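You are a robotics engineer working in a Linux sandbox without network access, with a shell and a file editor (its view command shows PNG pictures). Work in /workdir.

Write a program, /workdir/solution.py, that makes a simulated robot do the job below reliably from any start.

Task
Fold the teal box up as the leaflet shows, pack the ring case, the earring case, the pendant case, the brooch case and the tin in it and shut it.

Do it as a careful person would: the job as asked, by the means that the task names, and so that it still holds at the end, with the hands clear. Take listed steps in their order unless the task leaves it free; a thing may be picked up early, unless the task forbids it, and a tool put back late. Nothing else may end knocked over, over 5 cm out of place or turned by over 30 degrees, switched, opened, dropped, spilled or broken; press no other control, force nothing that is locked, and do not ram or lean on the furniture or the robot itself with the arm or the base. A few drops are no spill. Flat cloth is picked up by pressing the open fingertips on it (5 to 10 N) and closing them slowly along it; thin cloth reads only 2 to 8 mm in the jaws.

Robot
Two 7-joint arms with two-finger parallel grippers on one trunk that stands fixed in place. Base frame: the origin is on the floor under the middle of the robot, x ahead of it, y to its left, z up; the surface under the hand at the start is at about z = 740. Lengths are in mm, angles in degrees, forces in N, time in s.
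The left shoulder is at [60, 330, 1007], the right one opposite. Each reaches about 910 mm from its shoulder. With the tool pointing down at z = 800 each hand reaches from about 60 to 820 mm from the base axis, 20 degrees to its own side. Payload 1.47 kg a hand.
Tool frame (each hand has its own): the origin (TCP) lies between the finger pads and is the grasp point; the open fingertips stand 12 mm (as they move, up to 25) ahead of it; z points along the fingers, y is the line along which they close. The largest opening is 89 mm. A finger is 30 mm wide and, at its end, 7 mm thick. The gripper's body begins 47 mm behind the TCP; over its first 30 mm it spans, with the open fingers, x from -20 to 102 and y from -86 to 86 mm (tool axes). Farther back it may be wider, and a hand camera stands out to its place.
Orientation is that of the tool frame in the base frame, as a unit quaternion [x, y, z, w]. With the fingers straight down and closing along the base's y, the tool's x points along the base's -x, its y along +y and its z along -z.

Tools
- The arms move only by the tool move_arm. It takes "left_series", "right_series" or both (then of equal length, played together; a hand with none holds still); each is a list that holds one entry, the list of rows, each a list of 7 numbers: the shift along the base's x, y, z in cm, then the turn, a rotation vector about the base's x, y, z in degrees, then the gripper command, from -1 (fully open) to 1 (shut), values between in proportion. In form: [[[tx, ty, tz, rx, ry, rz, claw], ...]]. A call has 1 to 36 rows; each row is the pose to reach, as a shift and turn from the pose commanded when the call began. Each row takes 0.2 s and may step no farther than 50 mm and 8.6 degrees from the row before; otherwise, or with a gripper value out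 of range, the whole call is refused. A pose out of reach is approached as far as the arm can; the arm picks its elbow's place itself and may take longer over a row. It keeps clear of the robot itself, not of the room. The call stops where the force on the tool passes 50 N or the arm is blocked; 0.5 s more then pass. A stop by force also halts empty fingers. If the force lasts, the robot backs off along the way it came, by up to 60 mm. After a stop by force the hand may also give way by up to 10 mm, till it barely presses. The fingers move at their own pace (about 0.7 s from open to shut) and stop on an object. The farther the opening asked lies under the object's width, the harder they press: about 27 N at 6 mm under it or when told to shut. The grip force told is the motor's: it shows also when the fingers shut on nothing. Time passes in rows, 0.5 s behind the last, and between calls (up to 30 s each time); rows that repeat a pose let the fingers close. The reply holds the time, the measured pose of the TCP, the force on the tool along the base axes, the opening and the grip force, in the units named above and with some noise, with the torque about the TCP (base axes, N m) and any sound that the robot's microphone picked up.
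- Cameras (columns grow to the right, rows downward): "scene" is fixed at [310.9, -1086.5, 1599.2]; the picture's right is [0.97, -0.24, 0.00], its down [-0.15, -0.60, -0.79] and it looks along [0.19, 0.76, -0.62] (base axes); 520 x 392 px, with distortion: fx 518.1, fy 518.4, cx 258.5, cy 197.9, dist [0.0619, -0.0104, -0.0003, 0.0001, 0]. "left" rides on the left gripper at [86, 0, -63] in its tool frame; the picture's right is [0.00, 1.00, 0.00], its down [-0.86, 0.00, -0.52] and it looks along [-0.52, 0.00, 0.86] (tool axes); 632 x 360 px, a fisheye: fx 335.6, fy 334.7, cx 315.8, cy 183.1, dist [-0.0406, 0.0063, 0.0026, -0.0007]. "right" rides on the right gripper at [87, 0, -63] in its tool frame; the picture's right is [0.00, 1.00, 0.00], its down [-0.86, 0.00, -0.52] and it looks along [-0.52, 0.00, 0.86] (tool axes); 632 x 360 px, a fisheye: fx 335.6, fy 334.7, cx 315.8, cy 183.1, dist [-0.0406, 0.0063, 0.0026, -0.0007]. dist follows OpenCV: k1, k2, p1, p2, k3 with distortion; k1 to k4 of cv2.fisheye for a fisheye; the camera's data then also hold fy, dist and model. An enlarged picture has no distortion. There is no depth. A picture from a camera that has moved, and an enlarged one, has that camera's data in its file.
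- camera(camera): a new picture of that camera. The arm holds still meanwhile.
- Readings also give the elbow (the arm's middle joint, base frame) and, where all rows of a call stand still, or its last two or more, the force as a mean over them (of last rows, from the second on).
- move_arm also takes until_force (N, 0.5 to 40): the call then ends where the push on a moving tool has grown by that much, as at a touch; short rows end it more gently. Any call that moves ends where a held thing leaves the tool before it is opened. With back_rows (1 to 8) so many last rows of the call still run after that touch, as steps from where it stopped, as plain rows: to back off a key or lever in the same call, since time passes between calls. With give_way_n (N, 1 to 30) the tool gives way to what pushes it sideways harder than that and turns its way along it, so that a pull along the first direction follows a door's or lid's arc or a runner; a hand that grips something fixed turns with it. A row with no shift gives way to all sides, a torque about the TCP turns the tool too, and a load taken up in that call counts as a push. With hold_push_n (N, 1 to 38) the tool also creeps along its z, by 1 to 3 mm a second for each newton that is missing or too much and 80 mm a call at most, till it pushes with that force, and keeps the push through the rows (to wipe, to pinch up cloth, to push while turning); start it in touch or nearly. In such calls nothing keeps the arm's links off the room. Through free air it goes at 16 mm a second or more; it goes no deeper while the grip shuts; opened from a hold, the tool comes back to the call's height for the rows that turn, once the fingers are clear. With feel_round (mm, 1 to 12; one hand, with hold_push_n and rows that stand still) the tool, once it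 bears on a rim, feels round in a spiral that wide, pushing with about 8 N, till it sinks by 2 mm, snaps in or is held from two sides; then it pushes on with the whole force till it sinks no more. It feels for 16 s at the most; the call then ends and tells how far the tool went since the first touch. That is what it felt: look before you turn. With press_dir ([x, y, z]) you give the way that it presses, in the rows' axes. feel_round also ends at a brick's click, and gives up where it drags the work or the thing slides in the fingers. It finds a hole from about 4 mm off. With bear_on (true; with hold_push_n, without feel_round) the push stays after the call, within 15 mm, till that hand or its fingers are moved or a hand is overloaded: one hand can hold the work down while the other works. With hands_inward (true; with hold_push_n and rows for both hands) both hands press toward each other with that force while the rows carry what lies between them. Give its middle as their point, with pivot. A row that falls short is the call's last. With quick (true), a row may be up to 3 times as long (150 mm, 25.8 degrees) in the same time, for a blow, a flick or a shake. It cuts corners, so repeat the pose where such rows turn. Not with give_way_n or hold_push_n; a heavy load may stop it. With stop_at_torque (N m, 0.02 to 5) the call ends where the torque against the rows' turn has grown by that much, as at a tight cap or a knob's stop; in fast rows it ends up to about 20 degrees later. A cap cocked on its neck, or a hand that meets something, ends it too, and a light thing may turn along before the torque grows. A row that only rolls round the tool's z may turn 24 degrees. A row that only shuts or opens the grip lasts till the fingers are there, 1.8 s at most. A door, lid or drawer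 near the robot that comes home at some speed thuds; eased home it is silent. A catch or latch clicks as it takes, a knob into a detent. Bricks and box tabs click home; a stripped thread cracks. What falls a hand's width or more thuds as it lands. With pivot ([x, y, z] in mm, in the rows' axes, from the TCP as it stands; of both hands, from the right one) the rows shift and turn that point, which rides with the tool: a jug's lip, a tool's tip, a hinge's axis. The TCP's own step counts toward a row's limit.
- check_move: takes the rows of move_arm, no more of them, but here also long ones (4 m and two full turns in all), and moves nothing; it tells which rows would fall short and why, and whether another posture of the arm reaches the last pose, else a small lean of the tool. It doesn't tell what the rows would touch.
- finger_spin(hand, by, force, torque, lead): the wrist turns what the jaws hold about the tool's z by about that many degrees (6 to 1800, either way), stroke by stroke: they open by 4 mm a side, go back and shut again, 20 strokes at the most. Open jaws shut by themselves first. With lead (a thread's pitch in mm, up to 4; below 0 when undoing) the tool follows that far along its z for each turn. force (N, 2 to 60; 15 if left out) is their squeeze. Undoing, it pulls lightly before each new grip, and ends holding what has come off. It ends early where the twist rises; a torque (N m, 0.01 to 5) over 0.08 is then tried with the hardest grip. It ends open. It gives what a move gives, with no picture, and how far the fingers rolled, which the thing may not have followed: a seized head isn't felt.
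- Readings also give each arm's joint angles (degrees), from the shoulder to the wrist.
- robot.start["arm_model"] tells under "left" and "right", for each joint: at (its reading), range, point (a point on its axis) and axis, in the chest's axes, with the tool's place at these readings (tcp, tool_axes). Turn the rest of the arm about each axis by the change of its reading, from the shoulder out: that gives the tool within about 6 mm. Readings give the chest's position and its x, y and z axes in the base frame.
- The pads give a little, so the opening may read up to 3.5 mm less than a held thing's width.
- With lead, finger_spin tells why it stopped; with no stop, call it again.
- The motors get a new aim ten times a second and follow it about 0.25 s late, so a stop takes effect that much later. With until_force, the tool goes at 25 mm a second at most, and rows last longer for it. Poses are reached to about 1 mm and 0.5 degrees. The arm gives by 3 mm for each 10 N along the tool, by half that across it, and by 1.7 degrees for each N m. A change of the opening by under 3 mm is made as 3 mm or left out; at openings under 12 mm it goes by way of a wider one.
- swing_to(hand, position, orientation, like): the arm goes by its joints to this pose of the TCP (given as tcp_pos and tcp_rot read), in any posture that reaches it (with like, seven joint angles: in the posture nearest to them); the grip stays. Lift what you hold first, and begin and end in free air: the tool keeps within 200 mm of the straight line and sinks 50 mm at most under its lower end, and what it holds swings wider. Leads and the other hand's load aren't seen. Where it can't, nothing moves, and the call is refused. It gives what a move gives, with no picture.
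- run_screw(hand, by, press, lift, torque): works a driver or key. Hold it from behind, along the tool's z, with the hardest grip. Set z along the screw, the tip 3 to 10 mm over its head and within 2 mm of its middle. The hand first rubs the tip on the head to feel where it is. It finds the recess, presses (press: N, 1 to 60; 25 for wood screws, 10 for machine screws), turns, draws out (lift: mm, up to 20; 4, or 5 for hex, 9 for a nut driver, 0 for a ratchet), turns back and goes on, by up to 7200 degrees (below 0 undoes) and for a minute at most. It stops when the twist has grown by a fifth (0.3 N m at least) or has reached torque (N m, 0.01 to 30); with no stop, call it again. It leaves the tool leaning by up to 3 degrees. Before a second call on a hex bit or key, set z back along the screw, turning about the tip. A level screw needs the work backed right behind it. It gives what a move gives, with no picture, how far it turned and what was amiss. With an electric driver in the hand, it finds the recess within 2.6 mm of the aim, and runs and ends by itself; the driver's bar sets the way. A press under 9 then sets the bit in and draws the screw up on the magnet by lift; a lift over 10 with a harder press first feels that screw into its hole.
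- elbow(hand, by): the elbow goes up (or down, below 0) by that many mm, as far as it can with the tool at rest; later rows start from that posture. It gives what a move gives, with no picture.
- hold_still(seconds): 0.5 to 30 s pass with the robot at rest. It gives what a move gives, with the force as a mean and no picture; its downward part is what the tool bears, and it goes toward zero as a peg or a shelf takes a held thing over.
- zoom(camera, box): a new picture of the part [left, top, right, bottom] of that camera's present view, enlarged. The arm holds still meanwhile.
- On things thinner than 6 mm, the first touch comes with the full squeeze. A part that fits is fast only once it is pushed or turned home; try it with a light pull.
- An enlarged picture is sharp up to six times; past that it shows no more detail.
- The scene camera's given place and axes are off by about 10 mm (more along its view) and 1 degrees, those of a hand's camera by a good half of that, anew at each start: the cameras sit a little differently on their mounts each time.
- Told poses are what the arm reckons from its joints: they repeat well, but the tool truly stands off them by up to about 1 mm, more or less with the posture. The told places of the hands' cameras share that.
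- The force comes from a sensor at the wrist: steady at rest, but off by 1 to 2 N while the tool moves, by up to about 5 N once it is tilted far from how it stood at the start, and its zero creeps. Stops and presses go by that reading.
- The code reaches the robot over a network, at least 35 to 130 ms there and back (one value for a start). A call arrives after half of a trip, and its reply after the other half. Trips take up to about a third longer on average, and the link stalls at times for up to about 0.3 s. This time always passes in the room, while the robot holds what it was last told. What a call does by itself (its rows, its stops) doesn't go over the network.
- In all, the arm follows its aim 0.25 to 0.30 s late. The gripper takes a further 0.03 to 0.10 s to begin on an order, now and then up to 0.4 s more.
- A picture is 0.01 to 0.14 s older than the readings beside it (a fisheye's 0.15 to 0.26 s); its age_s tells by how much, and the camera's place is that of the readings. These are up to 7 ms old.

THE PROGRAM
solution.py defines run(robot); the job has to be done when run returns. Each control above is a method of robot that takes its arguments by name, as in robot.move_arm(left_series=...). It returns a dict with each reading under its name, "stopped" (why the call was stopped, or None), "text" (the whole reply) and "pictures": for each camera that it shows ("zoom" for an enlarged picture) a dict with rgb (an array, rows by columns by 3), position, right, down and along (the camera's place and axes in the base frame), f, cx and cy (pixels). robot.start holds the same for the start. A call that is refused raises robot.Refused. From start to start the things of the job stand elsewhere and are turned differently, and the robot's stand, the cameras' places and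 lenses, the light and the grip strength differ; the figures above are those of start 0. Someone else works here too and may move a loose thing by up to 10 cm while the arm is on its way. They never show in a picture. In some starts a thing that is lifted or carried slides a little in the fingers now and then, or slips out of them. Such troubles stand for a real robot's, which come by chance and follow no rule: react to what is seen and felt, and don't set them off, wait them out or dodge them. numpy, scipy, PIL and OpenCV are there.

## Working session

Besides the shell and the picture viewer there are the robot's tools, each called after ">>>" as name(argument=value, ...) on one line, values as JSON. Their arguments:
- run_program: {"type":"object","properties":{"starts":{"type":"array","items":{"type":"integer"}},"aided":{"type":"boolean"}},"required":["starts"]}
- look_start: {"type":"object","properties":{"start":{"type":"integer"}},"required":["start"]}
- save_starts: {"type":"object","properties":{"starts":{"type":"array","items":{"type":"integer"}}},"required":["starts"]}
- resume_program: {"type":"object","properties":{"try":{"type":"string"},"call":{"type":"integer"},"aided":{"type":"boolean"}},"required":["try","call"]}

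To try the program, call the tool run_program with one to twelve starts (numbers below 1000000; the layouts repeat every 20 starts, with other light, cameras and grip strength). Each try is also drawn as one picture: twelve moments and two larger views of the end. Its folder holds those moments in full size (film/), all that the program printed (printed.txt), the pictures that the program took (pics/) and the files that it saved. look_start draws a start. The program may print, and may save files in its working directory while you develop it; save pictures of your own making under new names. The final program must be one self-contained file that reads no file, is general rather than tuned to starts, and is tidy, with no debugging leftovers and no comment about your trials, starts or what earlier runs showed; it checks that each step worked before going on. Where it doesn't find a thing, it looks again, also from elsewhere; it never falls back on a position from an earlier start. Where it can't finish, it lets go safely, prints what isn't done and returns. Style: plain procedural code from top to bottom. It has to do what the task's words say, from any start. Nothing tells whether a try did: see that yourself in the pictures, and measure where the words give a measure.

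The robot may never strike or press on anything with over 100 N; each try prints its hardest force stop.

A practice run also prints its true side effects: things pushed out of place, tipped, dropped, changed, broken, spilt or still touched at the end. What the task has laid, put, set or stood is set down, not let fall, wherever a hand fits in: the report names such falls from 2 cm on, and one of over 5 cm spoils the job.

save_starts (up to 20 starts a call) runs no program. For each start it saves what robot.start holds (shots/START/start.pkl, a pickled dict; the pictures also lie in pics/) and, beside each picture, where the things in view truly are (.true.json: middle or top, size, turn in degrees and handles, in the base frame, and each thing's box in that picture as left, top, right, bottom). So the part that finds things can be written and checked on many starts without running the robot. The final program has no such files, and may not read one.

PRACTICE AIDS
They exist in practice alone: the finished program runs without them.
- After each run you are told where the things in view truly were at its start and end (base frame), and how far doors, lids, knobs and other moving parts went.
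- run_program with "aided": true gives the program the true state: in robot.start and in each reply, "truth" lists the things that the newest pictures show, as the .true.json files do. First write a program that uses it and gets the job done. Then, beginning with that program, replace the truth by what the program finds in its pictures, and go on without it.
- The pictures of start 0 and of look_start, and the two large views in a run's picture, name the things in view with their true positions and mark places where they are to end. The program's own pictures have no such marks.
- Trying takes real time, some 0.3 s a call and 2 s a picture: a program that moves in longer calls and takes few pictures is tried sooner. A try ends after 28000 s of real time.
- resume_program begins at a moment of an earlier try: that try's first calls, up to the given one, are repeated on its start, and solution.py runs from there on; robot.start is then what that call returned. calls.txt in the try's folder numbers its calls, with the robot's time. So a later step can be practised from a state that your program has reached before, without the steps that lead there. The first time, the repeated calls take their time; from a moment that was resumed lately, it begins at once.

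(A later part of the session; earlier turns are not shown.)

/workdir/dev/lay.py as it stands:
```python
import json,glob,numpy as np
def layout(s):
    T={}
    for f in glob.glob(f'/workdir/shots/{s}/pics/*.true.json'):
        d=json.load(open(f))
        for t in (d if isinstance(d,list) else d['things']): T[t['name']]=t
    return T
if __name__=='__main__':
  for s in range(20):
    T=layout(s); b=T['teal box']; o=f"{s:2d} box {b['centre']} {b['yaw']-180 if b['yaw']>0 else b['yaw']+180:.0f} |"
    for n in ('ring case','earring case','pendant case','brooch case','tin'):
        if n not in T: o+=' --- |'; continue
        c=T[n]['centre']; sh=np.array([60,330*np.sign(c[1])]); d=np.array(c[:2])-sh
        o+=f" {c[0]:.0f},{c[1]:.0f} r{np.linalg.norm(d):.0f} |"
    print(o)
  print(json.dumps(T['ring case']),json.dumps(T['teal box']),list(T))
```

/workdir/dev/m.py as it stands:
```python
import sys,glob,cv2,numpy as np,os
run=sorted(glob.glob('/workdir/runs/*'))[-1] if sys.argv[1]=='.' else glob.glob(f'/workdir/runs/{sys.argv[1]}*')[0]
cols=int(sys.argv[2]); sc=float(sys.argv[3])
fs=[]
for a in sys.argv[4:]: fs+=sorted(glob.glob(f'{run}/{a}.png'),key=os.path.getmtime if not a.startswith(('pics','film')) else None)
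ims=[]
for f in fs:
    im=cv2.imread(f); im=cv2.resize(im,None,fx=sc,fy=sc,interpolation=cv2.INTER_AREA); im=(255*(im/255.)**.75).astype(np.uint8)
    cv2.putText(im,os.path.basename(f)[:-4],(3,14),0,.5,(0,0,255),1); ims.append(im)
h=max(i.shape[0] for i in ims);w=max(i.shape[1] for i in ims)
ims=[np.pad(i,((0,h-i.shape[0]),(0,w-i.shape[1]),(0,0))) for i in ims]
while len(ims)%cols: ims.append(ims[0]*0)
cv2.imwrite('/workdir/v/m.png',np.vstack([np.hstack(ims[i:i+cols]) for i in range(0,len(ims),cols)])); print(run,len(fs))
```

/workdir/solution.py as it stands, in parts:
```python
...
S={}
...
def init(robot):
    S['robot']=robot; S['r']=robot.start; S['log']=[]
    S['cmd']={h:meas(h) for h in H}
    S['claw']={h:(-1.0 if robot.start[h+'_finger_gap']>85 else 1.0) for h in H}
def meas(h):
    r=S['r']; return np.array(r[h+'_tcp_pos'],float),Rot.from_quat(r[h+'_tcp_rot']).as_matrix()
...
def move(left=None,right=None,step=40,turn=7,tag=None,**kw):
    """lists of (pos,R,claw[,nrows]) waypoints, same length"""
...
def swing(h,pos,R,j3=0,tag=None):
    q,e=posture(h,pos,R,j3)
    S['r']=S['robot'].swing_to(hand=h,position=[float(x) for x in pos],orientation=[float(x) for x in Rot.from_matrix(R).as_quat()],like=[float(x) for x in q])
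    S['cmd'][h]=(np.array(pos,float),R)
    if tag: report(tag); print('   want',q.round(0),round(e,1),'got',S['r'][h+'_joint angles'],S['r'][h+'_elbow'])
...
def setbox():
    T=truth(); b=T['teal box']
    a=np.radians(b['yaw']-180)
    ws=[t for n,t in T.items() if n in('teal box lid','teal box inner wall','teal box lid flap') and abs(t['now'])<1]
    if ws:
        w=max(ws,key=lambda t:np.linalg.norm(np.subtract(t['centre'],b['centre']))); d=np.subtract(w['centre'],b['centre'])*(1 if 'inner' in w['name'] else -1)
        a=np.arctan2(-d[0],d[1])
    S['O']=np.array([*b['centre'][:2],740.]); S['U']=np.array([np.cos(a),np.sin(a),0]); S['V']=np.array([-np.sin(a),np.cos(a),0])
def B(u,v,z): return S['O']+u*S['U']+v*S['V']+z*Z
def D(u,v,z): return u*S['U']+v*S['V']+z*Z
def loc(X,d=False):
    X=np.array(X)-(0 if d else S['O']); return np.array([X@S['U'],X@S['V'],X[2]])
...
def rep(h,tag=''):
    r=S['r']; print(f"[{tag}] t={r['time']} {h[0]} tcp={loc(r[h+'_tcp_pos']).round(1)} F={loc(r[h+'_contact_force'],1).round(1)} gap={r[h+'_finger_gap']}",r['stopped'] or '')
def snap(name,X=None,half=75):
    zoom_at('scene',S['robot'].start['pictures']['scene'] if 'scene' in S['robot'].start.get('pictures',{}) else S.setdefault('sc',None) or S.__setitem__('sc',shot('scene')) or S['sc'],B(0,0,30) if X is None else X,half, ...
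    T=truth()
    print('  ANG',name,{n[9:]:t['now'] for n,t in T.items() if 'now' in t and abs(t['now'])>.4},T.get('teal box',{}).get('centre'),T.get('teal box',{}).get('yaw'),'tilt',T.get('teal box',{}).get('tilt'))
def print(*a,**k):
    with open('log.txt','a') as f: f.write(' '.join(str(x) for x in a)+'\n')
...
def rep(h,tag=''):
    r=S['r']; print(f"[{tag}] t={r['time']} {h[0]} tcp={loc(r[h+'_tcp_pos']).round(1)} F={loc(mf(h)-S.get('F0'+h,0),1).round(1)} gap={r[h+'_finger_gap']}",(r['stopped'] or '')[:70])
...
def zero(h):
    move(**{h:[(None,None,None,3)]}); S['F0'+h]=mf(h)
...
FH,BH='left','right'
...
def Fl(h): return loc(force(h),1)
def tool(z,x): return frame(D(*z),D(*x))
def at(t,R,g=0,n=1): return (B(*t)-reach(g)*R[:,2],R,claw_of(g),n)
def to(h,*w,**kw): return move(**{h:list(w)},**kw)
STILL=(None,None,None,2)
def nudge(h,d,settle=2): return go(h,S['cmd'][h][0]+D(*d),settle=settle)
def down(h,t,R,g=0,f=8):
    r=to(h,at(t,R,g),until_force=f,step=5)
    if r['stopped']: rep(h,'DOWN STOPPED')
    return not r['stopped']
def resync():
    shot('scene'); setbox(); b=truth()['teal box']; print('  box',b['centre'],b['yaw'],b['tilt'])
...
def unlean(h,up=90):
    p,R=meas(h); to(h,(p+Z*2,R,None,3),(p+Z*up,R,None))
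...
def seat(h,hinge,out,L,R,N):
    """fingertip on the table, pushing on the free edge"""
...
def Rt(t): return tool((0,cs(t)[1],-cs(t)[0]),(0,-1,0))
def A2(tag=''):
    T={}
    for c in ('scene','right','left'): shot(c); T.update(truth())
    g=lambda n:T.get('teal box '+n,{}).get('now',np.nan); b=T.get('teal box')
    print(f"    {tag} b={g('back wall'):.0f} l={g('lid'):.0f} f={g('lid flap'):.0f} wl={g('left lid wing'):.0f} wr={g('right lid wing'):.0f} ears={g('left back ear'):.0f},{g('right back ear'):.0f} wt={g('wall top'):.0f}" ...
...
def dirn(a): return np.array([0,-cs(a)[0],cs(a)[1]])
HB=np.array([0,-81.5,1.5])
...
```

View /workdir/v/m.png

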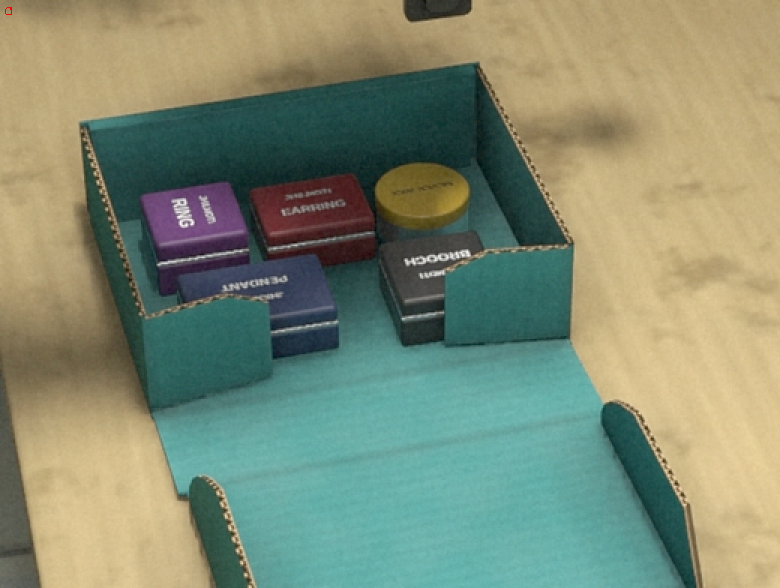

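```bash
cd /workdir && cat > dev/e26.py <<'EOF'
def run(robot):
    init(robot); setbox(); resync(); h=BH
    R=tool((0,-.8,-1),(1,0,0))
    swing(FH,B(0,150,190),R,0); swing(BH,B(0,-330,190),Rt(0),0)
    to(FH,at((0,110,130),R),at((0,105,42),R),STILL); zero(FH); to(FH,at((0,90,42),R),STILL); rep(FH,'brace'); A2()
    R=Rt(-4); out=np.array([0,-1.,0]); hinge=np.array([0,-81.5,1.5]); L=212.7
    to(h,at(hinge+out*(L+50)+Z*100,R),at(hinge+out*(L+50)+Z*14,R)); seat(h,hinge,out,L+10,R,4); A2('seat'); rep(FH)
    c=loc(S['cmd'][h][0]+25*R[:,2])
    for b,dr in ((8,0),(18,0),(30,-2),(45,-6)):
        to(h,at(c-L*dirn(0)+(L+dr)*dirn(b)+dirn(b+90)*b/90*5,R),STILL,step=20); F=Fl(h); print(f'  b={b} N={F@dirn(b):.1f} Q={-F@dirn(b+90):.1f}'); A2()
    P=lambda c,r,a,t:at(c+r*dirn(a)+1.5*dirn(a-90)-15*loc(-Rt(t)[:,0],1),Rt(t))
    HL=np.array([0,-81.5,59.6])
    for w in (P(HB,195,60,15),P(HB,187,78,30),P(HL,128,90,35),P(HL,125,105,35),P(HL,110,120,30),P(HL,85,135,20),P(HL,62,148,8),P(HL,55,155,0)):
        to(h,w,STILL,step=20); rep(h); A2()
    snap('a',B(0,0,60),60)
    RF=tool((0,-1,-1),(1,0,0)); Q=lambda v,z:at((0,v+5,z-5),RF)
    to(FH,Q(110,55),Q(115,75),STILL); zero(FH); A2('F off')
    for v,z in ((95,88),(80,92),(68,92),(60,92)):
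        to(FH,Q(v,z),STILL,step=10); rep(FH); A2()
    snap('b',B(0,0,60),60)
    for a,v,z in ((159,61,86),(162,62,81),(165,64,78)):
        move(right=[P(HL,55,a,0),STILL],left=[Q(v,z),STILL]); rep(h); rep(FH); A2()
    to(FH,Q(90,85),Q(90,120),STILL); A2('F away'); snap('c',B(0,0,60),60)
    for a in (170,175,179):
        to(h,P(HL,55,a,0),STILL); rep(h); A2()
    RF=tool((0,-.6,-1),(1,0,0)); to(FH,at((0,62,100),RF),STILL); zero(FH); down(FH,(0,62,66),RF,f=8); A2()
    to(BH,(meas(BH)[0]+D(0,0,10),None,None),(meas(BH)[0]+D(0,-100,100),None,None),STILL); A2('B off')
    for i in range(6):
        F=Fl(FH); nudge(FH,(.6*F[0],.6*F[1],-2.5)); rep(FH,f'{i}'); A2()
        if Fl(FH)[2]>15: break
    unlean(FH); A2('up'); S['r']=robot.hold_still(seconds=20); A2('20 s'); snap('d',B(0,0,30),60)
EOF
cat dev/lib[0-7].py dev/e26.py > solution.py
```

```text
(no output)
```

>>> resume_program(try="036_start0", call=809, aided=true)

```text
start 0: the program ran to its end; ended at 1005 s after 165 calls; force stops 0; side effects: order box flap is still touched; picture: runs/037_start0/film.png
truly, at the start (base frame, mm): teal box middle [536.0, 15.0, 741.0], turned 177.0 degrees; ring case middle [496.0, 320.0, 756.0], turned 15.0 degrees; teal box inside top [536.0, 14.0, 743.0], turned 177.0 degrees; earring case middle [749.0, 296.0, 753.0], turned 25.0 degrees; pendant case middle [498.0, 411.0, 753.0], turned 91.0 degrees; brooch case middle [573.0, -449.0, 754.0], turned -118.0 degrees; tin middle [664.0, -342.0, 752.0], turned 113.0 degrees; teal box inner wall middle [544.0, 190.0, 741.0], turned to -0.0 degrees (shut 90.0, open 0.0); teal box wall top middle [542.0, 158.0, 741.0], turned to -0.0 degrees (shut 90.0, open 0.0); teal box right front ear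 middle [410.0, 129.0, 741.0], turned to -0.0 degrees (shut 90.0, open 0.0); teal box front wall middle [541.0, 126.0, 741.0], turned to -0.0 degrees (shut 90.0, open 0.0); teal box right lid wing middle [407.0, -199.0, 741.0], turned to 0.0 degrees (shut 90.0, open 0.0); teal box right back ear middle [401.0, -86.0, 741.0], turned to 0.0 degrees (shut 90.0, open 0.0); teal box lid middle [526.0, -201.0, 741.0], turned to 0.0 degrees (shut 90.0, open 0.0); teal box back wall middle [531.0, -95.0, 741.0], turned to -0.0 degrees (shut 90.0, open 0.0); teal box left front ear middle [671.0, 117.0, 741.0], turned to -0.0 degrees (shut 90.0, open 0.0)
truly, at the end (base frame, mm): teal box middle [511.0, 9.0, 741.0], turned -177.0 degrees; ring case middle [450.0, 34.0, 759.0], turned -87.0 degrees; teal box inside top [511.0, 7.0, 743.0], turned -177.0 degrees; earring case middle [510.0, 39.0, 756.0], turned 3.0 degrees; pendant case middle [470.0, -27.0, 756.0], turned -177.0 degrees; brooch case middle [559.0, -25.0, 757.0], turned -177.0 degrees; tin middle [570.0, 44.0, 755.0], turned -168.0 degrees; teal box lid flap middle [515.0, -65.0, 954.0], turned to -52.3 degrees (shut 90.0, open 0.0); teal box lid middle [516.0, -78.0, 862.0], turned to 53.9 degrees (shut 90.0, open 0.0); teal box wall top middle [506.0, 87.0, 799.0], turned to 92.3 degrees (shut 90.0, open 0.0); teal box right lid wing middle [419.0, -62.0, 857.0], turned to 94.5 degrees (shut 90.0, open 0.0); teal box left lid wing middle [610.0, -51.0, 857.0], turned to 94.3 degrees (shut 90.0, open 0.0); teal box front wall middle [506.0, 91.0, 771.0], turned to 89.5 degrees (shut 90.0, open 0.0); teal box inner wall middle [506.0, 83.0, 771.0], turned to 87.0 degrees (shut 90.0, open 0.0); teal box right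 front ear middle [434.0, 83.0, 771.0], turned to 89.6 degrees (shut 90.0, open 0.0); teal box back wall middle [516.0, -89.0, 766.0], turned to 56.3 degrees (shut 90.0, open 0.0)
truly, parts that move: teal box inner wall turns from 90 (shut) to 0 (open) degrees: -0 at the start, -0 to 87 on the way, 87 at the end; teal box wall top turns from 90 (shut) to 0 (open) degrees: -0 at the start, -0 to 92.6 on the way, 92.3 at the end; teal box right front ear turns from 90 (shut) to 0 (open) degrees: -0 at the start, -0 to 89.6 on the way, 89.6 at the end; teal box front wall turns from 90 (shut) to 0 (open) degrees: -0 at the start, -0 to 90.4 on the way, 89.5 at the end; teal box right lid wing turns from 90 (shut) to 0 (open) degrees: 0 at the start, 0 to 94.5 on the way, 94.5 at the end; teal box right back ear turns from 90 (shut) to 0 (open) degrees: 0 at the start, 0 to 99.2 on the way, 89.5 at the end; teal box lid turns from 90 (shut) to 0 (open) degrees: 0 at the start, -1 to 90.9 on the way, 53.9 at the end; teal box back wall turns from 90 (shut) to 0 (open) degrees: -0 at the start, -0 to 90.7 on the way, 56.3 at the end
```

```bash
cd /workdir; dev/L 037 130 | head -90; python3 dev/m.py . 2 1 a b c d; tail -1 runs/037_start0/calls.txt
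```

```text
  box [509.0, 43.0, 741.0] -178.0 0
[brace] t=911.9 l tcp=[ -0.5 105.4  61. ] F=[ 0.1 -0.3  0.2] gap=0.0 
     b=nan l=-1 f=64 wl=nan wr=nan ears=99,99 wt=93 [0. 0. 1.] -178.0 0
[seat] t=923.6 r tcp=[   0.1 -311.2   25. ] F=[-0.8 -2.5  3.2] gap=0.0 
    seat b=nan l=-1 f=88 wl=94 wr=94 ears=nan,99 wt=93 [0. 1. 1.] -178.0 0
[] t=923.6 l tcp=[ -0.5 105.6  61.1] F=[-0.2  0.7  0.1] gap=0.0 
  b=8 N=0.0 Q=0.0
     b=nan l=-1 f=82 wl=94 wr=94 ears=nan,99 wt=93 [0. 1. 1.] -178.0 0
  b=18 N=-0.2 Q=-0.0
     b=nan l=-0 f=73 wl=94 wr=94 ears=nan,nan wt=93 [0. 1. 1.] -178.0 0
  b=30 N=0.9 Q=-0.0
     b=nan l=1 f=66 wl=94 wr=94 ears=nan,nan wt=93 [0. 2. 1.] -178.0 0
  b=45 N=0.3 Q=-0.1
     b=nan l=5 f=66 wl=94 wr=94 ears=nan,99 wt=92 [0. 2. 1.] -177.0 0
[] t=932.6 r tcp=[   0.5 -200.9  189.8] F=[-0.   0.5  0. ] gap=0.0 
     b=nan l=5 f=65 wl=94 wr=94 ears=nan,99 wt=92 [0. 2. 1.] -177.0 0
[] t=934.5 r tcp=[  -0.  -146.8  197.5] F=[ 0.2  0.4 -0. ] gap=0.0 
     b=73 l=7 f=65 wl=94 wr=94 ears=nan,nan wt=92 [0. 1. 1.] -177.0 0
[] t=936.1 r tcp=[  -0.1 -109.5  199.2] F=[0.1 0.3 0.2] gap=0.0 
     b=84 l=8 f=65 wl=94 wr=94 ears=nan,nan wt=92 [0. 1. 1.] -177.0 0
[] t=937.8 r tcp=[  0.2 -77.5 192.1] F=[-0.4 -0.2  0.5] gap=0.0 
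     b=91 l=13 f=65 wl=94 wr=94 ears=nan,nan wt=92 [0. 1. 1.] -177.0 0
[] t=939.5 r tcp=[  0.2 -52.7 169.1] F=[-0.  -0.4  1. ] gap=0.0 
     b=91 l=28 f=65 wl=94 wr=94 ears=nan,nan wt=92 [0. 1. 1.] -177.0 0
[] t=941.2 r tcp=[  0.6 -45.2 139. ] F=[-0.4 -0.2  1.4] gap=0.0 
     b=91 l=43 f=65 wl=94 wr=94 ears=99,99 wt=92 [0. 1. 1.] -177.0 0
[] t=943.0 r tcp=[  0.2 -48.  117.6] F=[-1.1 -0.7  3.6] gap=0.0 
     b=91 l=54 f=64 wl=94 wr=94 ears=99,99 wt=92 [0. 1. 1.] -177.0 0
[] t=944.6 r tcp=[  1.3 -47.  116.7] F=[-3.5 -3.3 14.1] gap=0.0 
     b=88 l=60 f=56 wl=94 wr=94 ears=99,99 wt=92 [0. 1. 1.] -177.0 0
  ANG a {'wall top': 92.5, 'lid': 59.7, 'front wall': 89.5, 'inner wall': 86.8, 'lid flap': 55.4, 'right front ear': 89.6, 'back w
    F off b=91 l=62 f=51 wl=nan wr=94 ears=99,99 wt=92 [0. 2. 1.] -177.0 0
[] t=949.8 l tcp=[ -0.2 117.3 100.5] F=[ 0.3 -0.2  0.2] gap=0.0 
     b=91 l=62 f=51 wl=nan wr=94 ears=99,99 wt=92 [0. 2. 1.] -177.0 0
[] t=951.4 l tcp=[  0.3 104.  104. ] F=[ 0.1  3.1 -1.6] gap=0.0 
     b=91 l=58 f=66 wl=nan wr=94 ears=nan,99 wt=92 [1. 3. 1.] -177.0 0
[] t=953.1 l tcp=[  0.5  92.9 103.6] F=[ 1.7  4.1 -3.1] gap=0.0 
     b=91 l=54 f=82 wl=nan wr=94 ears=nan,nan wt=92 [1. 4. 1.] -177.0 0
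[] t=954.6 l tcp=[  0.3  85.1 102.5] F=[ 1.8  4.  -3.5] gap=0.0 
     b=91 l=52 f=93 wl=nan wr=94 ears=nan,nan wt=92 [2. 5. 1.] -177.0 0
  ANG b {'lid': 52.2, 'lid flap': 93.1, 'wall top': 92.5, 'front wall': 89.5, 'inner wall': 86.8, 'back wall': 90.7, 'left front e
[] t=956.2 r tcp=[  2.  -47.7 114.6] F=[-4.4 -7.9 16.1] gap=0.0 
[] t=956.2 l tcp=[ 0.3 86.6 96.3] F=[ 2.3  4.2 -4.5] gap=0.0 
     b=91 l=54 f=94 wl=94 wr=94 ears=nan,nan wt=92 [2. 5. 1.] -177.0 0
[] t=957.7 r tcp=[  1.8 -46.6 113.1] F=[-4.8 -7.9 17.8] gap=0.0 
[] t=957.7 l tcp=[ 0.3 87.4 91. ] F=[ 3.2  4.1 -5.2] gap=0.0 
     b=91 l=56 f=95 wl=nan wr=94 ears=nan,99 wt=92 [2. 5. 1.] -177.0 0
[] t=959.1 r tcp=[  2.8 -44.5 112.1] F=[-5.5 -8.  19.6] gap=0.0 
[] t=959.1 l tcp=[ 0.4 89.1 87.2] F=[ 3.   4.2 -5.6] gap=0.0 
     b=91 l=58 f=95 wl=nan wr=94 ears=nan,99 wt=92 [2. 7. 1.] -176.0 0
    F away b=90 l=66 f=-9 wl=nan wr=94 ears=99,99 wt=92 [3. 7. 1.] -176.0 0
  ANG c {'lid flap': -9.3, 'lid': 66.2, 'wall top': 92.5, 'back wall': 90.2, 'front wall': 89.5, 'inner wall': 86.8, 'right back e
[] t=962.4 r tcp=[  2.8 -40.5 101.8] F=[2.  1.  8.2] gap=0.0 
     b=90 l=70 f=-26 wl=94 wr=94 ears=99,99 wt=92 [3. 7. 1.] -176.0 0
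[] t=963.9 r tcp=[  2.7 -39.3  98.4] F=[-0.1 -0.  11.3] gap=0.0 
     b=91 l=74 f=-44 wl=94 wr=94 ears=nan,99 wt=92 [3. 7. 1.] -176.0 0
[] t=965.4 r tcp=[  2.7 -39.9  94.3] F=[ 0.2 -0.2 10.8] gap=0.0 
     b=89 l=80 f=-58 wl=94 wr=94 ears=nan,99 wt=92 [3. 7. 1.] -176.0 0
     b=88 l=91 f=-70 wl=94 wr=94 ears=90,90 wt=92 [  2. -21.   1.] -177.0 0
    B off b=87 l=83 f=-60 wl=94 wr=94 ears=nan,89 wt=92 [  2. -22.   1.] -177.0 0
[0] t=974.3 l tcp=[ 0.  72.4 84.9] F=[-0.3 -2.6  0.9] gap=0.0 
     b=87 l=84 f=-64 wl=94 wr=94 ears=nan,nan wt=92 [  2. -23.   1.] -177.0 0
[1] t=975.8 l tcp=[-0.4 71.4 82. ] F=[ 0.5 -2.7  0.8] gap=0.0 
     b=87 l=86 f=-67 wl=94 wr=94 ears=nan,nan wt=92 [  2. -23.   1.] -177.0 0
[2] t=977.2 l tcp=[ 0.7 70.5 81.3] F=[-1.1 -1.6  3.5] gap=0.0 
     b=87 l=86 f=-67 wl=94 wr=94 ears=nan,nan wt=92 [  3. -24.   1.] -177.0 0
[3] t=978.7 l tcp=[ 0.7 70.  80.4] F=[-0.9 -0.7  6.1] gap=0.0 
     b=87 l=86 f=-67 wl=94 wr=94 ears=nan,nan wt=92 [  2. -25.   1.] -177.0 0
[4] t=980.2 l tcp=[ 0.8 69.9 80.1] F=[-3.1  0.6 10.9] gap=0.0 
     b=87 l=86 f=-67 wl=94 wr=94 ears=nan,nan wt=92 [  2. -25.   1.] -177.0 0
[5] t=981.7 l tcp=[ 0.6 71.1 78.7] F=[-0.4  0.7 11.6] gap=0.0 
     b=87 l=86 f=-65 wl=94 wr=94 ears=nan,90 wt=92 [  2. -26.   1.] -177.0 0
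    up b=56 l=54 f=-52 wl=94 wr=94 ears=nan,90 wt=92 [  1. -34.   1.] -177.0 0
    20 s b=56 l=54 f=-52 wl=94 wr=94 ears=nan,90 wt=92 [  1. -34.   1.] -177.0 0
  ANG d {'lid flap': -52.3, 'lid': 53.9, 'wall top': 92.3, 'right lid wing': 94.5, 'left lid wing': 94.3, 'front wall': 89.5, 'inn
/workdir/runs/037_start0 4
974 1005.0 s zoom
```

View /workdir/v/m.png

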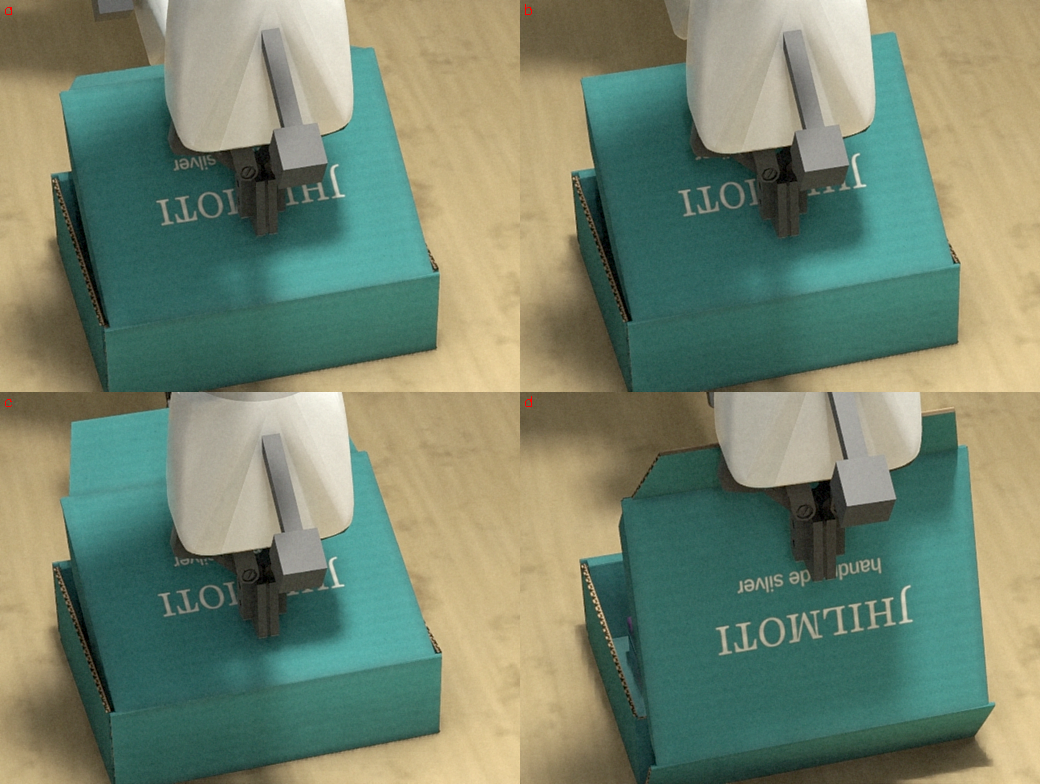

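```bash
cd /workdir && python3 - <<'EOF'
s=open('dev/e26.py').read()
s=s.replace("R=tool((0,-.8,-1),(1,0,0))","R=tool((0,-1.2,-1),(1,0,0))").replace("at((0,105,42),R),STILL); zero(FH); to(FH,at((0,90,42),R)","at((0,105,32),R),STILL); zero(FH); to(FH,at((0,88.5,32),R)")
s=s.replace("RF=tool((0,-1,-1),(1,0,0)); Q=lambda v,z:at((0,v+5,z-5),RF)","RF=tool((0,-1.2,-1),(1,0,0)); Q=lambda v,z:at((0,v+4.5,z-5.4),RF)")
s=s.replace("to(FH,Q(110,55),Q(115,75),STILL)","to(FH,Q(115,40),Q(115,130),Q(96,130),STILL)")
s=s.replace("((95,88),(80,92),(68,92),(60,92))","((77,108),(69,100),(60,95))")
s=s.replace("to(FH,Q(90,85),Q(90,120),STILL)","to(FH,Q(90,95),Q(90,120),STILL)")
open('dev/e26.py','w').write(s)
EOF
cat dev/lib[0-7].py dev/e26.py > solution.py
```

```text
(no output)
```

>>> resume_program(try="036_start0", call=809, aided=true)

```text
start 0: the program ran to its end; ended at 1012 s after 166 calls; force stops 0; side effects: none; picture: runs/038_start0/film.png
truly, at the start (base frame, mm): teal box middle [536.0, 15.0, 741.0], turned 177.0 degrees; ring case middle [496.0, 320.0, 756.0], turned 15.0 degrees; teal box inside top [536.0, 14.0, 743.0], turned 177.0 degrees; earring case middle [749.0, 296.0, 753.0], turned 25.0 degrees; pendant case middle [498.0, 411.0, 753.0], turned 91.0 degrees; brooch case middle [573.0, -449.0, 754.0], turned -118.0 degrees; tin middle [664.0, -342.0, 752.0], turned 113.0 degrees; teal box inner wall middle [544.0, 190.0, 741.0], turned to -0.0 degrees (shut 90.0, open 0.0); teal box wall top middle [542.0, 158.0, 741.0], turned to -0.0 degrees (shut 90.0, open 0.0); teal box right front ear middle [410.0, 129.0, 741.0], turned to -0.0 degrees (shut 90.0, open 0.0); teal box front wall middle [541.0, 126.0, 741.0], turned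 to -0.0 degrees (shut 90.0, open 0.0); teal box right lid wing middle [407.0, -199.0, 741.0], turned to 0.0 degrees (shut 90.0, open 0.0); teal box right back ear middle [401.0, -86.0, 741.0], turned to 0.0 degrees (shut 90.0, open 0.0); teal box lid middle [526.0, -201.0, 741.0], turned to 0.0 degrees (shut 90.0, open 0.0); teal box back wall middle [531.0, -95.0, 741.0], turned to -0.0 degrees (shut 90.0, open 0.0); teal box left front ear middle [671.0, 117.0, 741.0], turned to -0.0 degrees (shut 90.0, open 0.0)
truly, at the end (base frame, mm): teal box middle [509.0, 44.0, 741.0], turned -178.0 degrees; teal box wall top middle [505.0, 123.0, 799.0], turned to 92.4 degrees (shut 90.0, open 0.0); teal box lid middle [509.0, 37.0, 798.0], turned to 93.1 degrees (shut 90.0, open 0.0); teal box lid flap middle [506.0, 114.0, 772.0], turned to 86.7 degrees (shut 90.0, open 0.0); teal box inner wall middle [505.0, 119.0, 771.0], turned to 86.9 degrees (shut 90.0, open 0.0); teal box front wall middle [505.0, 126.0, 771.0], turned to 89.5 degrees (shut 90.0, open 0.0); teal box left front ear middle [577.0, 126.0, 771.0], turned to 89.6 degrees (shut 90.0, open 0.0); teal box right front ear middle [433.0, 119.0, 771.0], turned to 89.6 degrees (shut 90.0, open 0.0); teal box back wall middle [512.0, -38.0, 771.0], turned to 87.9 degrees (shut 90.0, open 0.0); teal box left lid wing middle [604.0, 44.0, 776.0], turned to 94.3 degrees (shut 90.0, open 0.0); teal box right lid wing middle [414.0, 36.0, 776.0], turned to 94.5 degrees (shut 90.0, open 0.0); teal box left back ear middle [584.0, -31.0, 771.0], turned to 89.7 degrees (shut 90.0, open 0.0); teal box right back ear middle [440.0, -37.0, 771.0], turned to 89.7 degrees (shut 90.0, open 0.0); teal box left side middle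 [610.0, 49.0, 771.0], turned to 89.6 degrees (shut 90.0, open 0.0); teal box right side middle [407.0, 40.0, 771.0], turned to 89.7 degrees (shut 90.0, open 0.0); leaflet middle [883.0, -121.0, 873.0], turned -85.0 degrees
truly, parts that move: teal box inner wall turns from 90 (shut) to 0 (open) degrees: -0 at the start, -0 to 86.9 on the way, 86.9 at the end; teal box wall top turns from 90 (shut) to 0 (open) degrees: -0 at the start, -0 to 92.6 on the way, 92.4 at the end; teal box right front ear turns from 90 (shut) to 0 (open) degrees: -0 at the start, -0 to 89.6 on the way, 89.6 at the end; teal box front wall turns from 90 (shut) to 0 (open) degrees: -0 at the start, -0 to 90.4 on the way, 89.5 at the end; teal box right lid wing turns from 90 (shut) to 0 (open) degrees: 0 at the start, 0 to 94.5 on the way, 94.5 at the end; teal box right back ear turns from 90 (shut) to 0 (open) degrees: 0 at the start, 0 to 99.1 on the way, 89.7 at the end; teal box lid turns from 90 (shut) to 0 (open) degrees: 0 at the start, -1 to 93.1 on the way, 93.1 at the end; teal box back wall turns from 90 (shut) to 0 (open) degrees: -0 at the start, -0 to 90.7 on the way, 87.9 at the end
```

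```bash
cd /workdir; dev/L 038 130 | tail -n +22 | head -70; python3 dev/m.py . 2 .8 a b c d; tail -1 runs/038_start0/calls.txt
```

```text
     b=91 l=13 f=65 wl=94 wr=94 ears=99,99 wt=92 [0. 1. 2.] -178.0 0
[] t=947.7 r tcp=[  0.  -53.  169.7] F=[-0.  -0.1  1.4] gap=0.0 
     b=91 l=28 f=65 wl=94 wr=94 ears=99,99 wt=92 [0. 2. 1.] -178.0 0
[] t=949.5 r tcp=[  0.7 -45.4 139. ] F=[-0.5 -0.3  1.3] gap=0.0 
     b=91 l=42 f=65 wl=94 wr=94 ears=99,99 wt=92 [0. 2. 1.] -178.0 0
[] t=951.3 r tcp=[  0.7 -48.6 116.9] F=[-0.7  0.1  2.1] gap=0.0 
     b=91 l=54 f=65 wl=94 wr=94 ears=99,99 wt=92 [0. 2. 1.] -178.0 0
[] t=953.0 r tcp=[  0.1 -47.6 109.5] F=[-0.4  0.3  2.3] gap=0.0 
     b=91 l=62 f=65 wl=94 wr=94 ears=99,99 wt=92 [0. 2. 1.] -178.0 0
  ANG a {'front wall': 89.5, 'wall top': 92.4, 'inner wall': 86.9, 'lid': 61.7, 'lid flap': 64.6, 'right front ear': 89.6, 'back w
    F off b=91 l=62 f=65 wl=94 wr=94 ears=99,99 wt=92 [0. 2. 1.] -178.0 0
[] t=958.5 l tcp=[ -0.7 100.6 118.8] F=[0.8 0.7 0.4] gap=0.0 
     b=90 l=62 f=77 wl=94 wr=94 ears=nan,99 wt=92 [0. 2. 1.] -178.0 0
[] t=960.2 l tcp=[  0.   92.6 110.7] F=[0.1 1.  0.8] gap=0.0 
     b=88 l=66 f=91 wl=94 wr=94 ears=nan,99 wt=92 [0. 2. 1.] -178.0 0
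[] t=961.9 l tcp=[  0.1  83.5 105.3] F=[1.  2.1 0.8] gap=0.0 
     b=86 l=69 f=103 wl=94 wr=94 ears=nan,95 wt=92 [-1.  1.  1.] -178.0 0
  ANG b {'lid flap': 103.4, 'lid': 69.0, 'wall top': 92.4, 'front wall': 89.5, 'inner wall': 86.9, 'back wall': 85.9, 'left front 
[] t=963.5 r tcp=[  0.5 -45.7 106.1] F=[-1.4 -0.8  2. ] gap=0.0 
[] t=963.5 l tcp=[ 0.1 84.7 95.9] F=[1.  2.  0.2] gap=0.0 
     b=86 l=72 f=105 wl=94 wr=94 ears=nan,92 wt=92 [-1.  1.  1.] -178.0 0
[] t=965.0 r tcp=[  0.5 -44.9 104.4] F=[-0.2 -0.8  2.7] gap=0.0 
[] t=965.0 l tcp=[-0.1 85.7 91.5] F=[ 0.4  1.8 -0.2] gap=0.0 
     b=86 l=74 f=105 wl=94 wr=94 ears=nan,91 wt=92 [-1.  1.  1.] -178.0 0
[] t=966.5 r tcp=[  0.8 -43.9 102.4] F=[-1.9 -1.   4.4] gap=0.0 
[] t=966.5 l tcp=[-0.  87.5 88.1] F=[-0.3  1.9 -0.9] gap=0.0 
     b=86 l=76 f=102 wl=94 wr=94 ears=nan,91 wt=92 [0. 1. 1.] -178.0 0
    F away b=87 l=77 f=94 wl=94 wr=94 ears=nan,91 wt=92 [0. 1. 1.] -178.0 0
  ANG c {'lid': 77.0, 'lid flap': 94.2, 'wall top': 92.4, 'back wall': 86.6, 'front wall': 89.5, 'inner wall': 86.9, 'right back e
[] t=969.8 r tcp=[  0.5 -41.6  96.4] F=[-0.1  1.   2.6] gap=0.0 
     b=87 l=81 f=94 wl=94 wr=94 ears=nan,91 wt=92 [0. 1. 1.] -178.0 0
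[] t=971.3 r tcp=[  0.7 -40.6  91.8] F=[-0.2  1.3  2.7] gap=0.0 
     b=87 l=86 f=92 wl=94 wr=94 ears=nan,90 wt=92 [0. 1. 1.] -178.0 0
[] t=972.8 r tcp=[  0.1 -41.3  87.4] F=[-0.1  1.7  2.1] gap=0.0 
     b=88 l=90 f=90 wl=94 wr=94 ears=nan,90 wt=92 [0. 1. 1.] -178.0 0
     b=88 l=91 f=88 wl=94 wr=94 ears=90,90 wt=92 [0. 1. 1.] -178.0 0
    B off b=88 l=91 f=88 wl=94 wr=94 ears=90,90 wt=92 [0. 1. 1.] -178.0 0
[0] t=981.7 l tcp=[ 0.4 74.6 84.2] F=[0.1 0.1 0.5] gap=0.0 
     b=88 l=92 f=88 wl=94 wr=94 ears=90,90 wt=92 [0. 1. 1.] -178.0 0
[1] t=983.2 l tcp=[ 0.1 74.4 82.1] F=[-0.   0.1  0.5] gap=0.0 
     b=88 l=93 f=87 wl=94 wr=94 ears=90,90 wt=92 [0. 1. 1.] -178.0 0
[2] t=984.7 l tcp=[ 0.1 74.4 82. ] F=[-2.7  1.   6.1] gap=0.0 
     b=88 l=93 f=87 wl=94 wr=94 ears=90,90 wt=92 [0. 1. 1.] -178.0 0
[3] t=986.1 l tcp=[-0.  74.4 82. ] F=[-0.9  0.   8.6] gap=0.0 
     b=88 l=93 f=87 wl=94 wr=94 ears=90,90 wt=92 [0. 1. 1.] -178.0 0
[4] t=987.6 l tcp=[-0.  74.4 81.9] F=[-2.7  0.6 12.6] gap=0.0 
     b=88 l=93 f=87 wl=94 wr=94 ears=90,90 wt=92 [0. 1. 1.] -178.0 0
[5] t=989.1 l tcp=[-0.1 74.5 81.9] F=[-2.   0.  16.8] gap=0.0 
     b=88 l=93 f=87 wl=94 wr=94 ears=90,90 wt=92 [0. 1. 1.] -178.0 0
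    up b=88 l=93 f=87 wl=94 wr=94 ears=90,90 wt=92 [0. 1. 1.] -178.0 0
    20 s b=88 l=93 f=87 wl=94 wr=94 ears=90,90 wt=92 [0. 1. 1.] -178.0 0
  ANG d {'wall top': 92.4, 'lid': 93.1, 'lid flap': 86.7, 'inner wall': 86.9, 'front wall': 89.5, 'left front ear': 89.6, 'right f
/workdir/runs/038_start0 4
975 1012.3 s zoom
```

View /workdir/v/m.png

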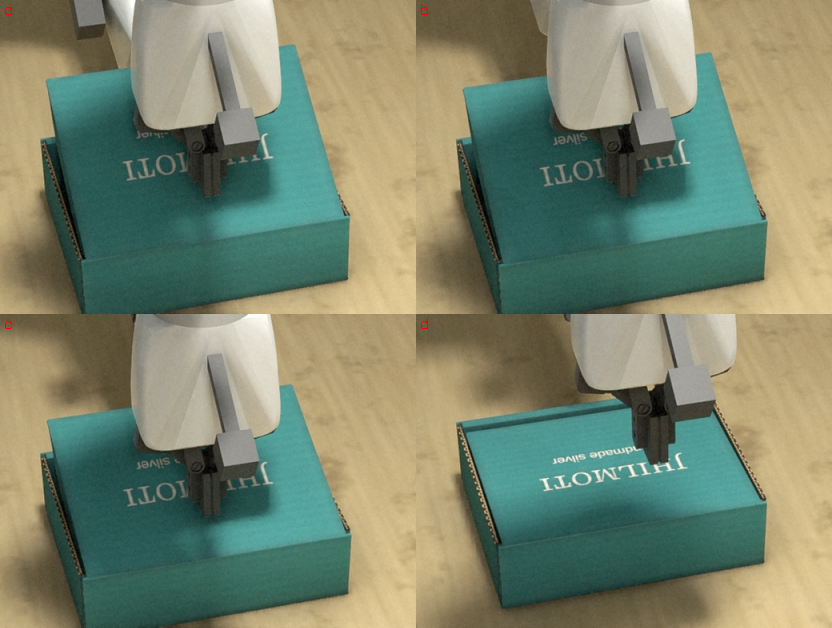

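```bash
cd /workdir
cat > dev/reach.py <<'EOF'
import sys; sys.path.insert(0,'/workdir/dev')
from lay import *
K=[('Fside','F',(171,35),(.1,0)),('Bside','B',(-171,-35),(-.05,0)),('Bear','B',(146,-140),(.09,.3)),('Bear2','B',(72,-52),(.09,.3)),('Fear','F',(146,140),(0,-.3)),('Fear2','F',(72,52),(0,-.3)),
('Bhold','B',(0,-40),(0,.3)),('roll','F',(45,40),(0,0)),('Bpress','B',(-75,77),(0,.3)),('Flid','F',(0,-200),(0,-.3)),('Flid2','F',(55,-215),(0,-.3)),('Bwing','B',(160,-232),(.07,0)),('Bshut','B',(0,-40),(0,0)),('pL','L',(0,0),(0,0)),('pR','R',(50,0),(0,0))]
print('   ',*[f'{k[0]:>6}' for k in K])
for s in range(20):
    T=layout(s); b=T['teal box']; a=np.radians(b['yaw']-180); O=np.array(b['centre'][:2]); U=np.array([np.cos(a),np.sin(a)]); V=np.array([-U[1],U[0]])
    sg=1
    if U[0]<0: U=-U; sg=-1
    o=[]
    for n,h,p,z in K:
        sy={'F':sg,'B':-sg,'L':1,'R':-1}[h]*330
        zz=np.r_[z[0]*U+z[1]*V,-1]; zz/=np.linalg.norm(zz)
        o.append(np.linalg.norm(np.r_[O+p[0]*U+p[1]*V,745]-272*zz-[60,sy,1007]))
    print(f'{s:3d}',*[f'{x:5.0f}'+('*' if x>690 else ' ') for x in o])
EOF
python3 dev/reach.py
```

```text
     Fside  Bside   Bear  Bear2   Fear  Fear2  Bhold   roll Bpress   Flid  Flid2  Bwing  Bshut     pL     pR
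  0   685    449    599    560    642    586    522    592    531    641    693*   614    564    571    628 
  1   584    590    427    491    647    542    496    488    613    431    487    422    574    436    620 
  2   798*   467    556    535    791*   716*   504    700*   540    704*   761*   567    558    664    621 
  3   577    405    418    415    553    485    393    482    460    522    575    427    458    456    518 
  4   625    385    521    483    571    521    446    536    463    601    651    536    491    521    555 
  5   718*   438    531    507    697*   629    475    622    510    647    702*   543    528    592    592 
  6   595    397    592    537    518    484    495    512    483    600    645    609    526    506    589 
  7   553    386    579    524    472    440    482    473    471    569    613    596    514    471    577 
  8   617    520    422    461    652    557    456    518    556    491    548    423    531    473    584 
  9   544    479    574    552    515    449    520    449    553    499    550    585    572    427    636 
 10   686    507    516    522    699*   614    501    587    566    580    636    523    566    548    626 
 11   543    458    591    557    498    442    521    453    537    518    567    605    566    436    630 
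 12   713*   513    637    608    691*   623    573    617    592    643    698*   650    620    646    634 
 13   782*   531    590    581    790*   708*   554    683    600    672    729*   599    612    643    675 
 14   746*   581    680    660    744*   667    628    648    658    650    707*   691*   680    611    744*
 15   761*   484    605    575    741*   673    541    665    562    686    741*   618    588    634    652 
 16   467    407    550    511    402    358    473    384    487    479    522    564    517    380    581 
 17   722*   471    597    566    693*   629    530    626    549    658    712*   611    577    603    645 
 18   744*   484    544    533    743*   665    505    645    552    648    704*   554    563    609    626 
 19   631    455    505    495    616    544    468    534    520    560    615    515    528    504    590 
```

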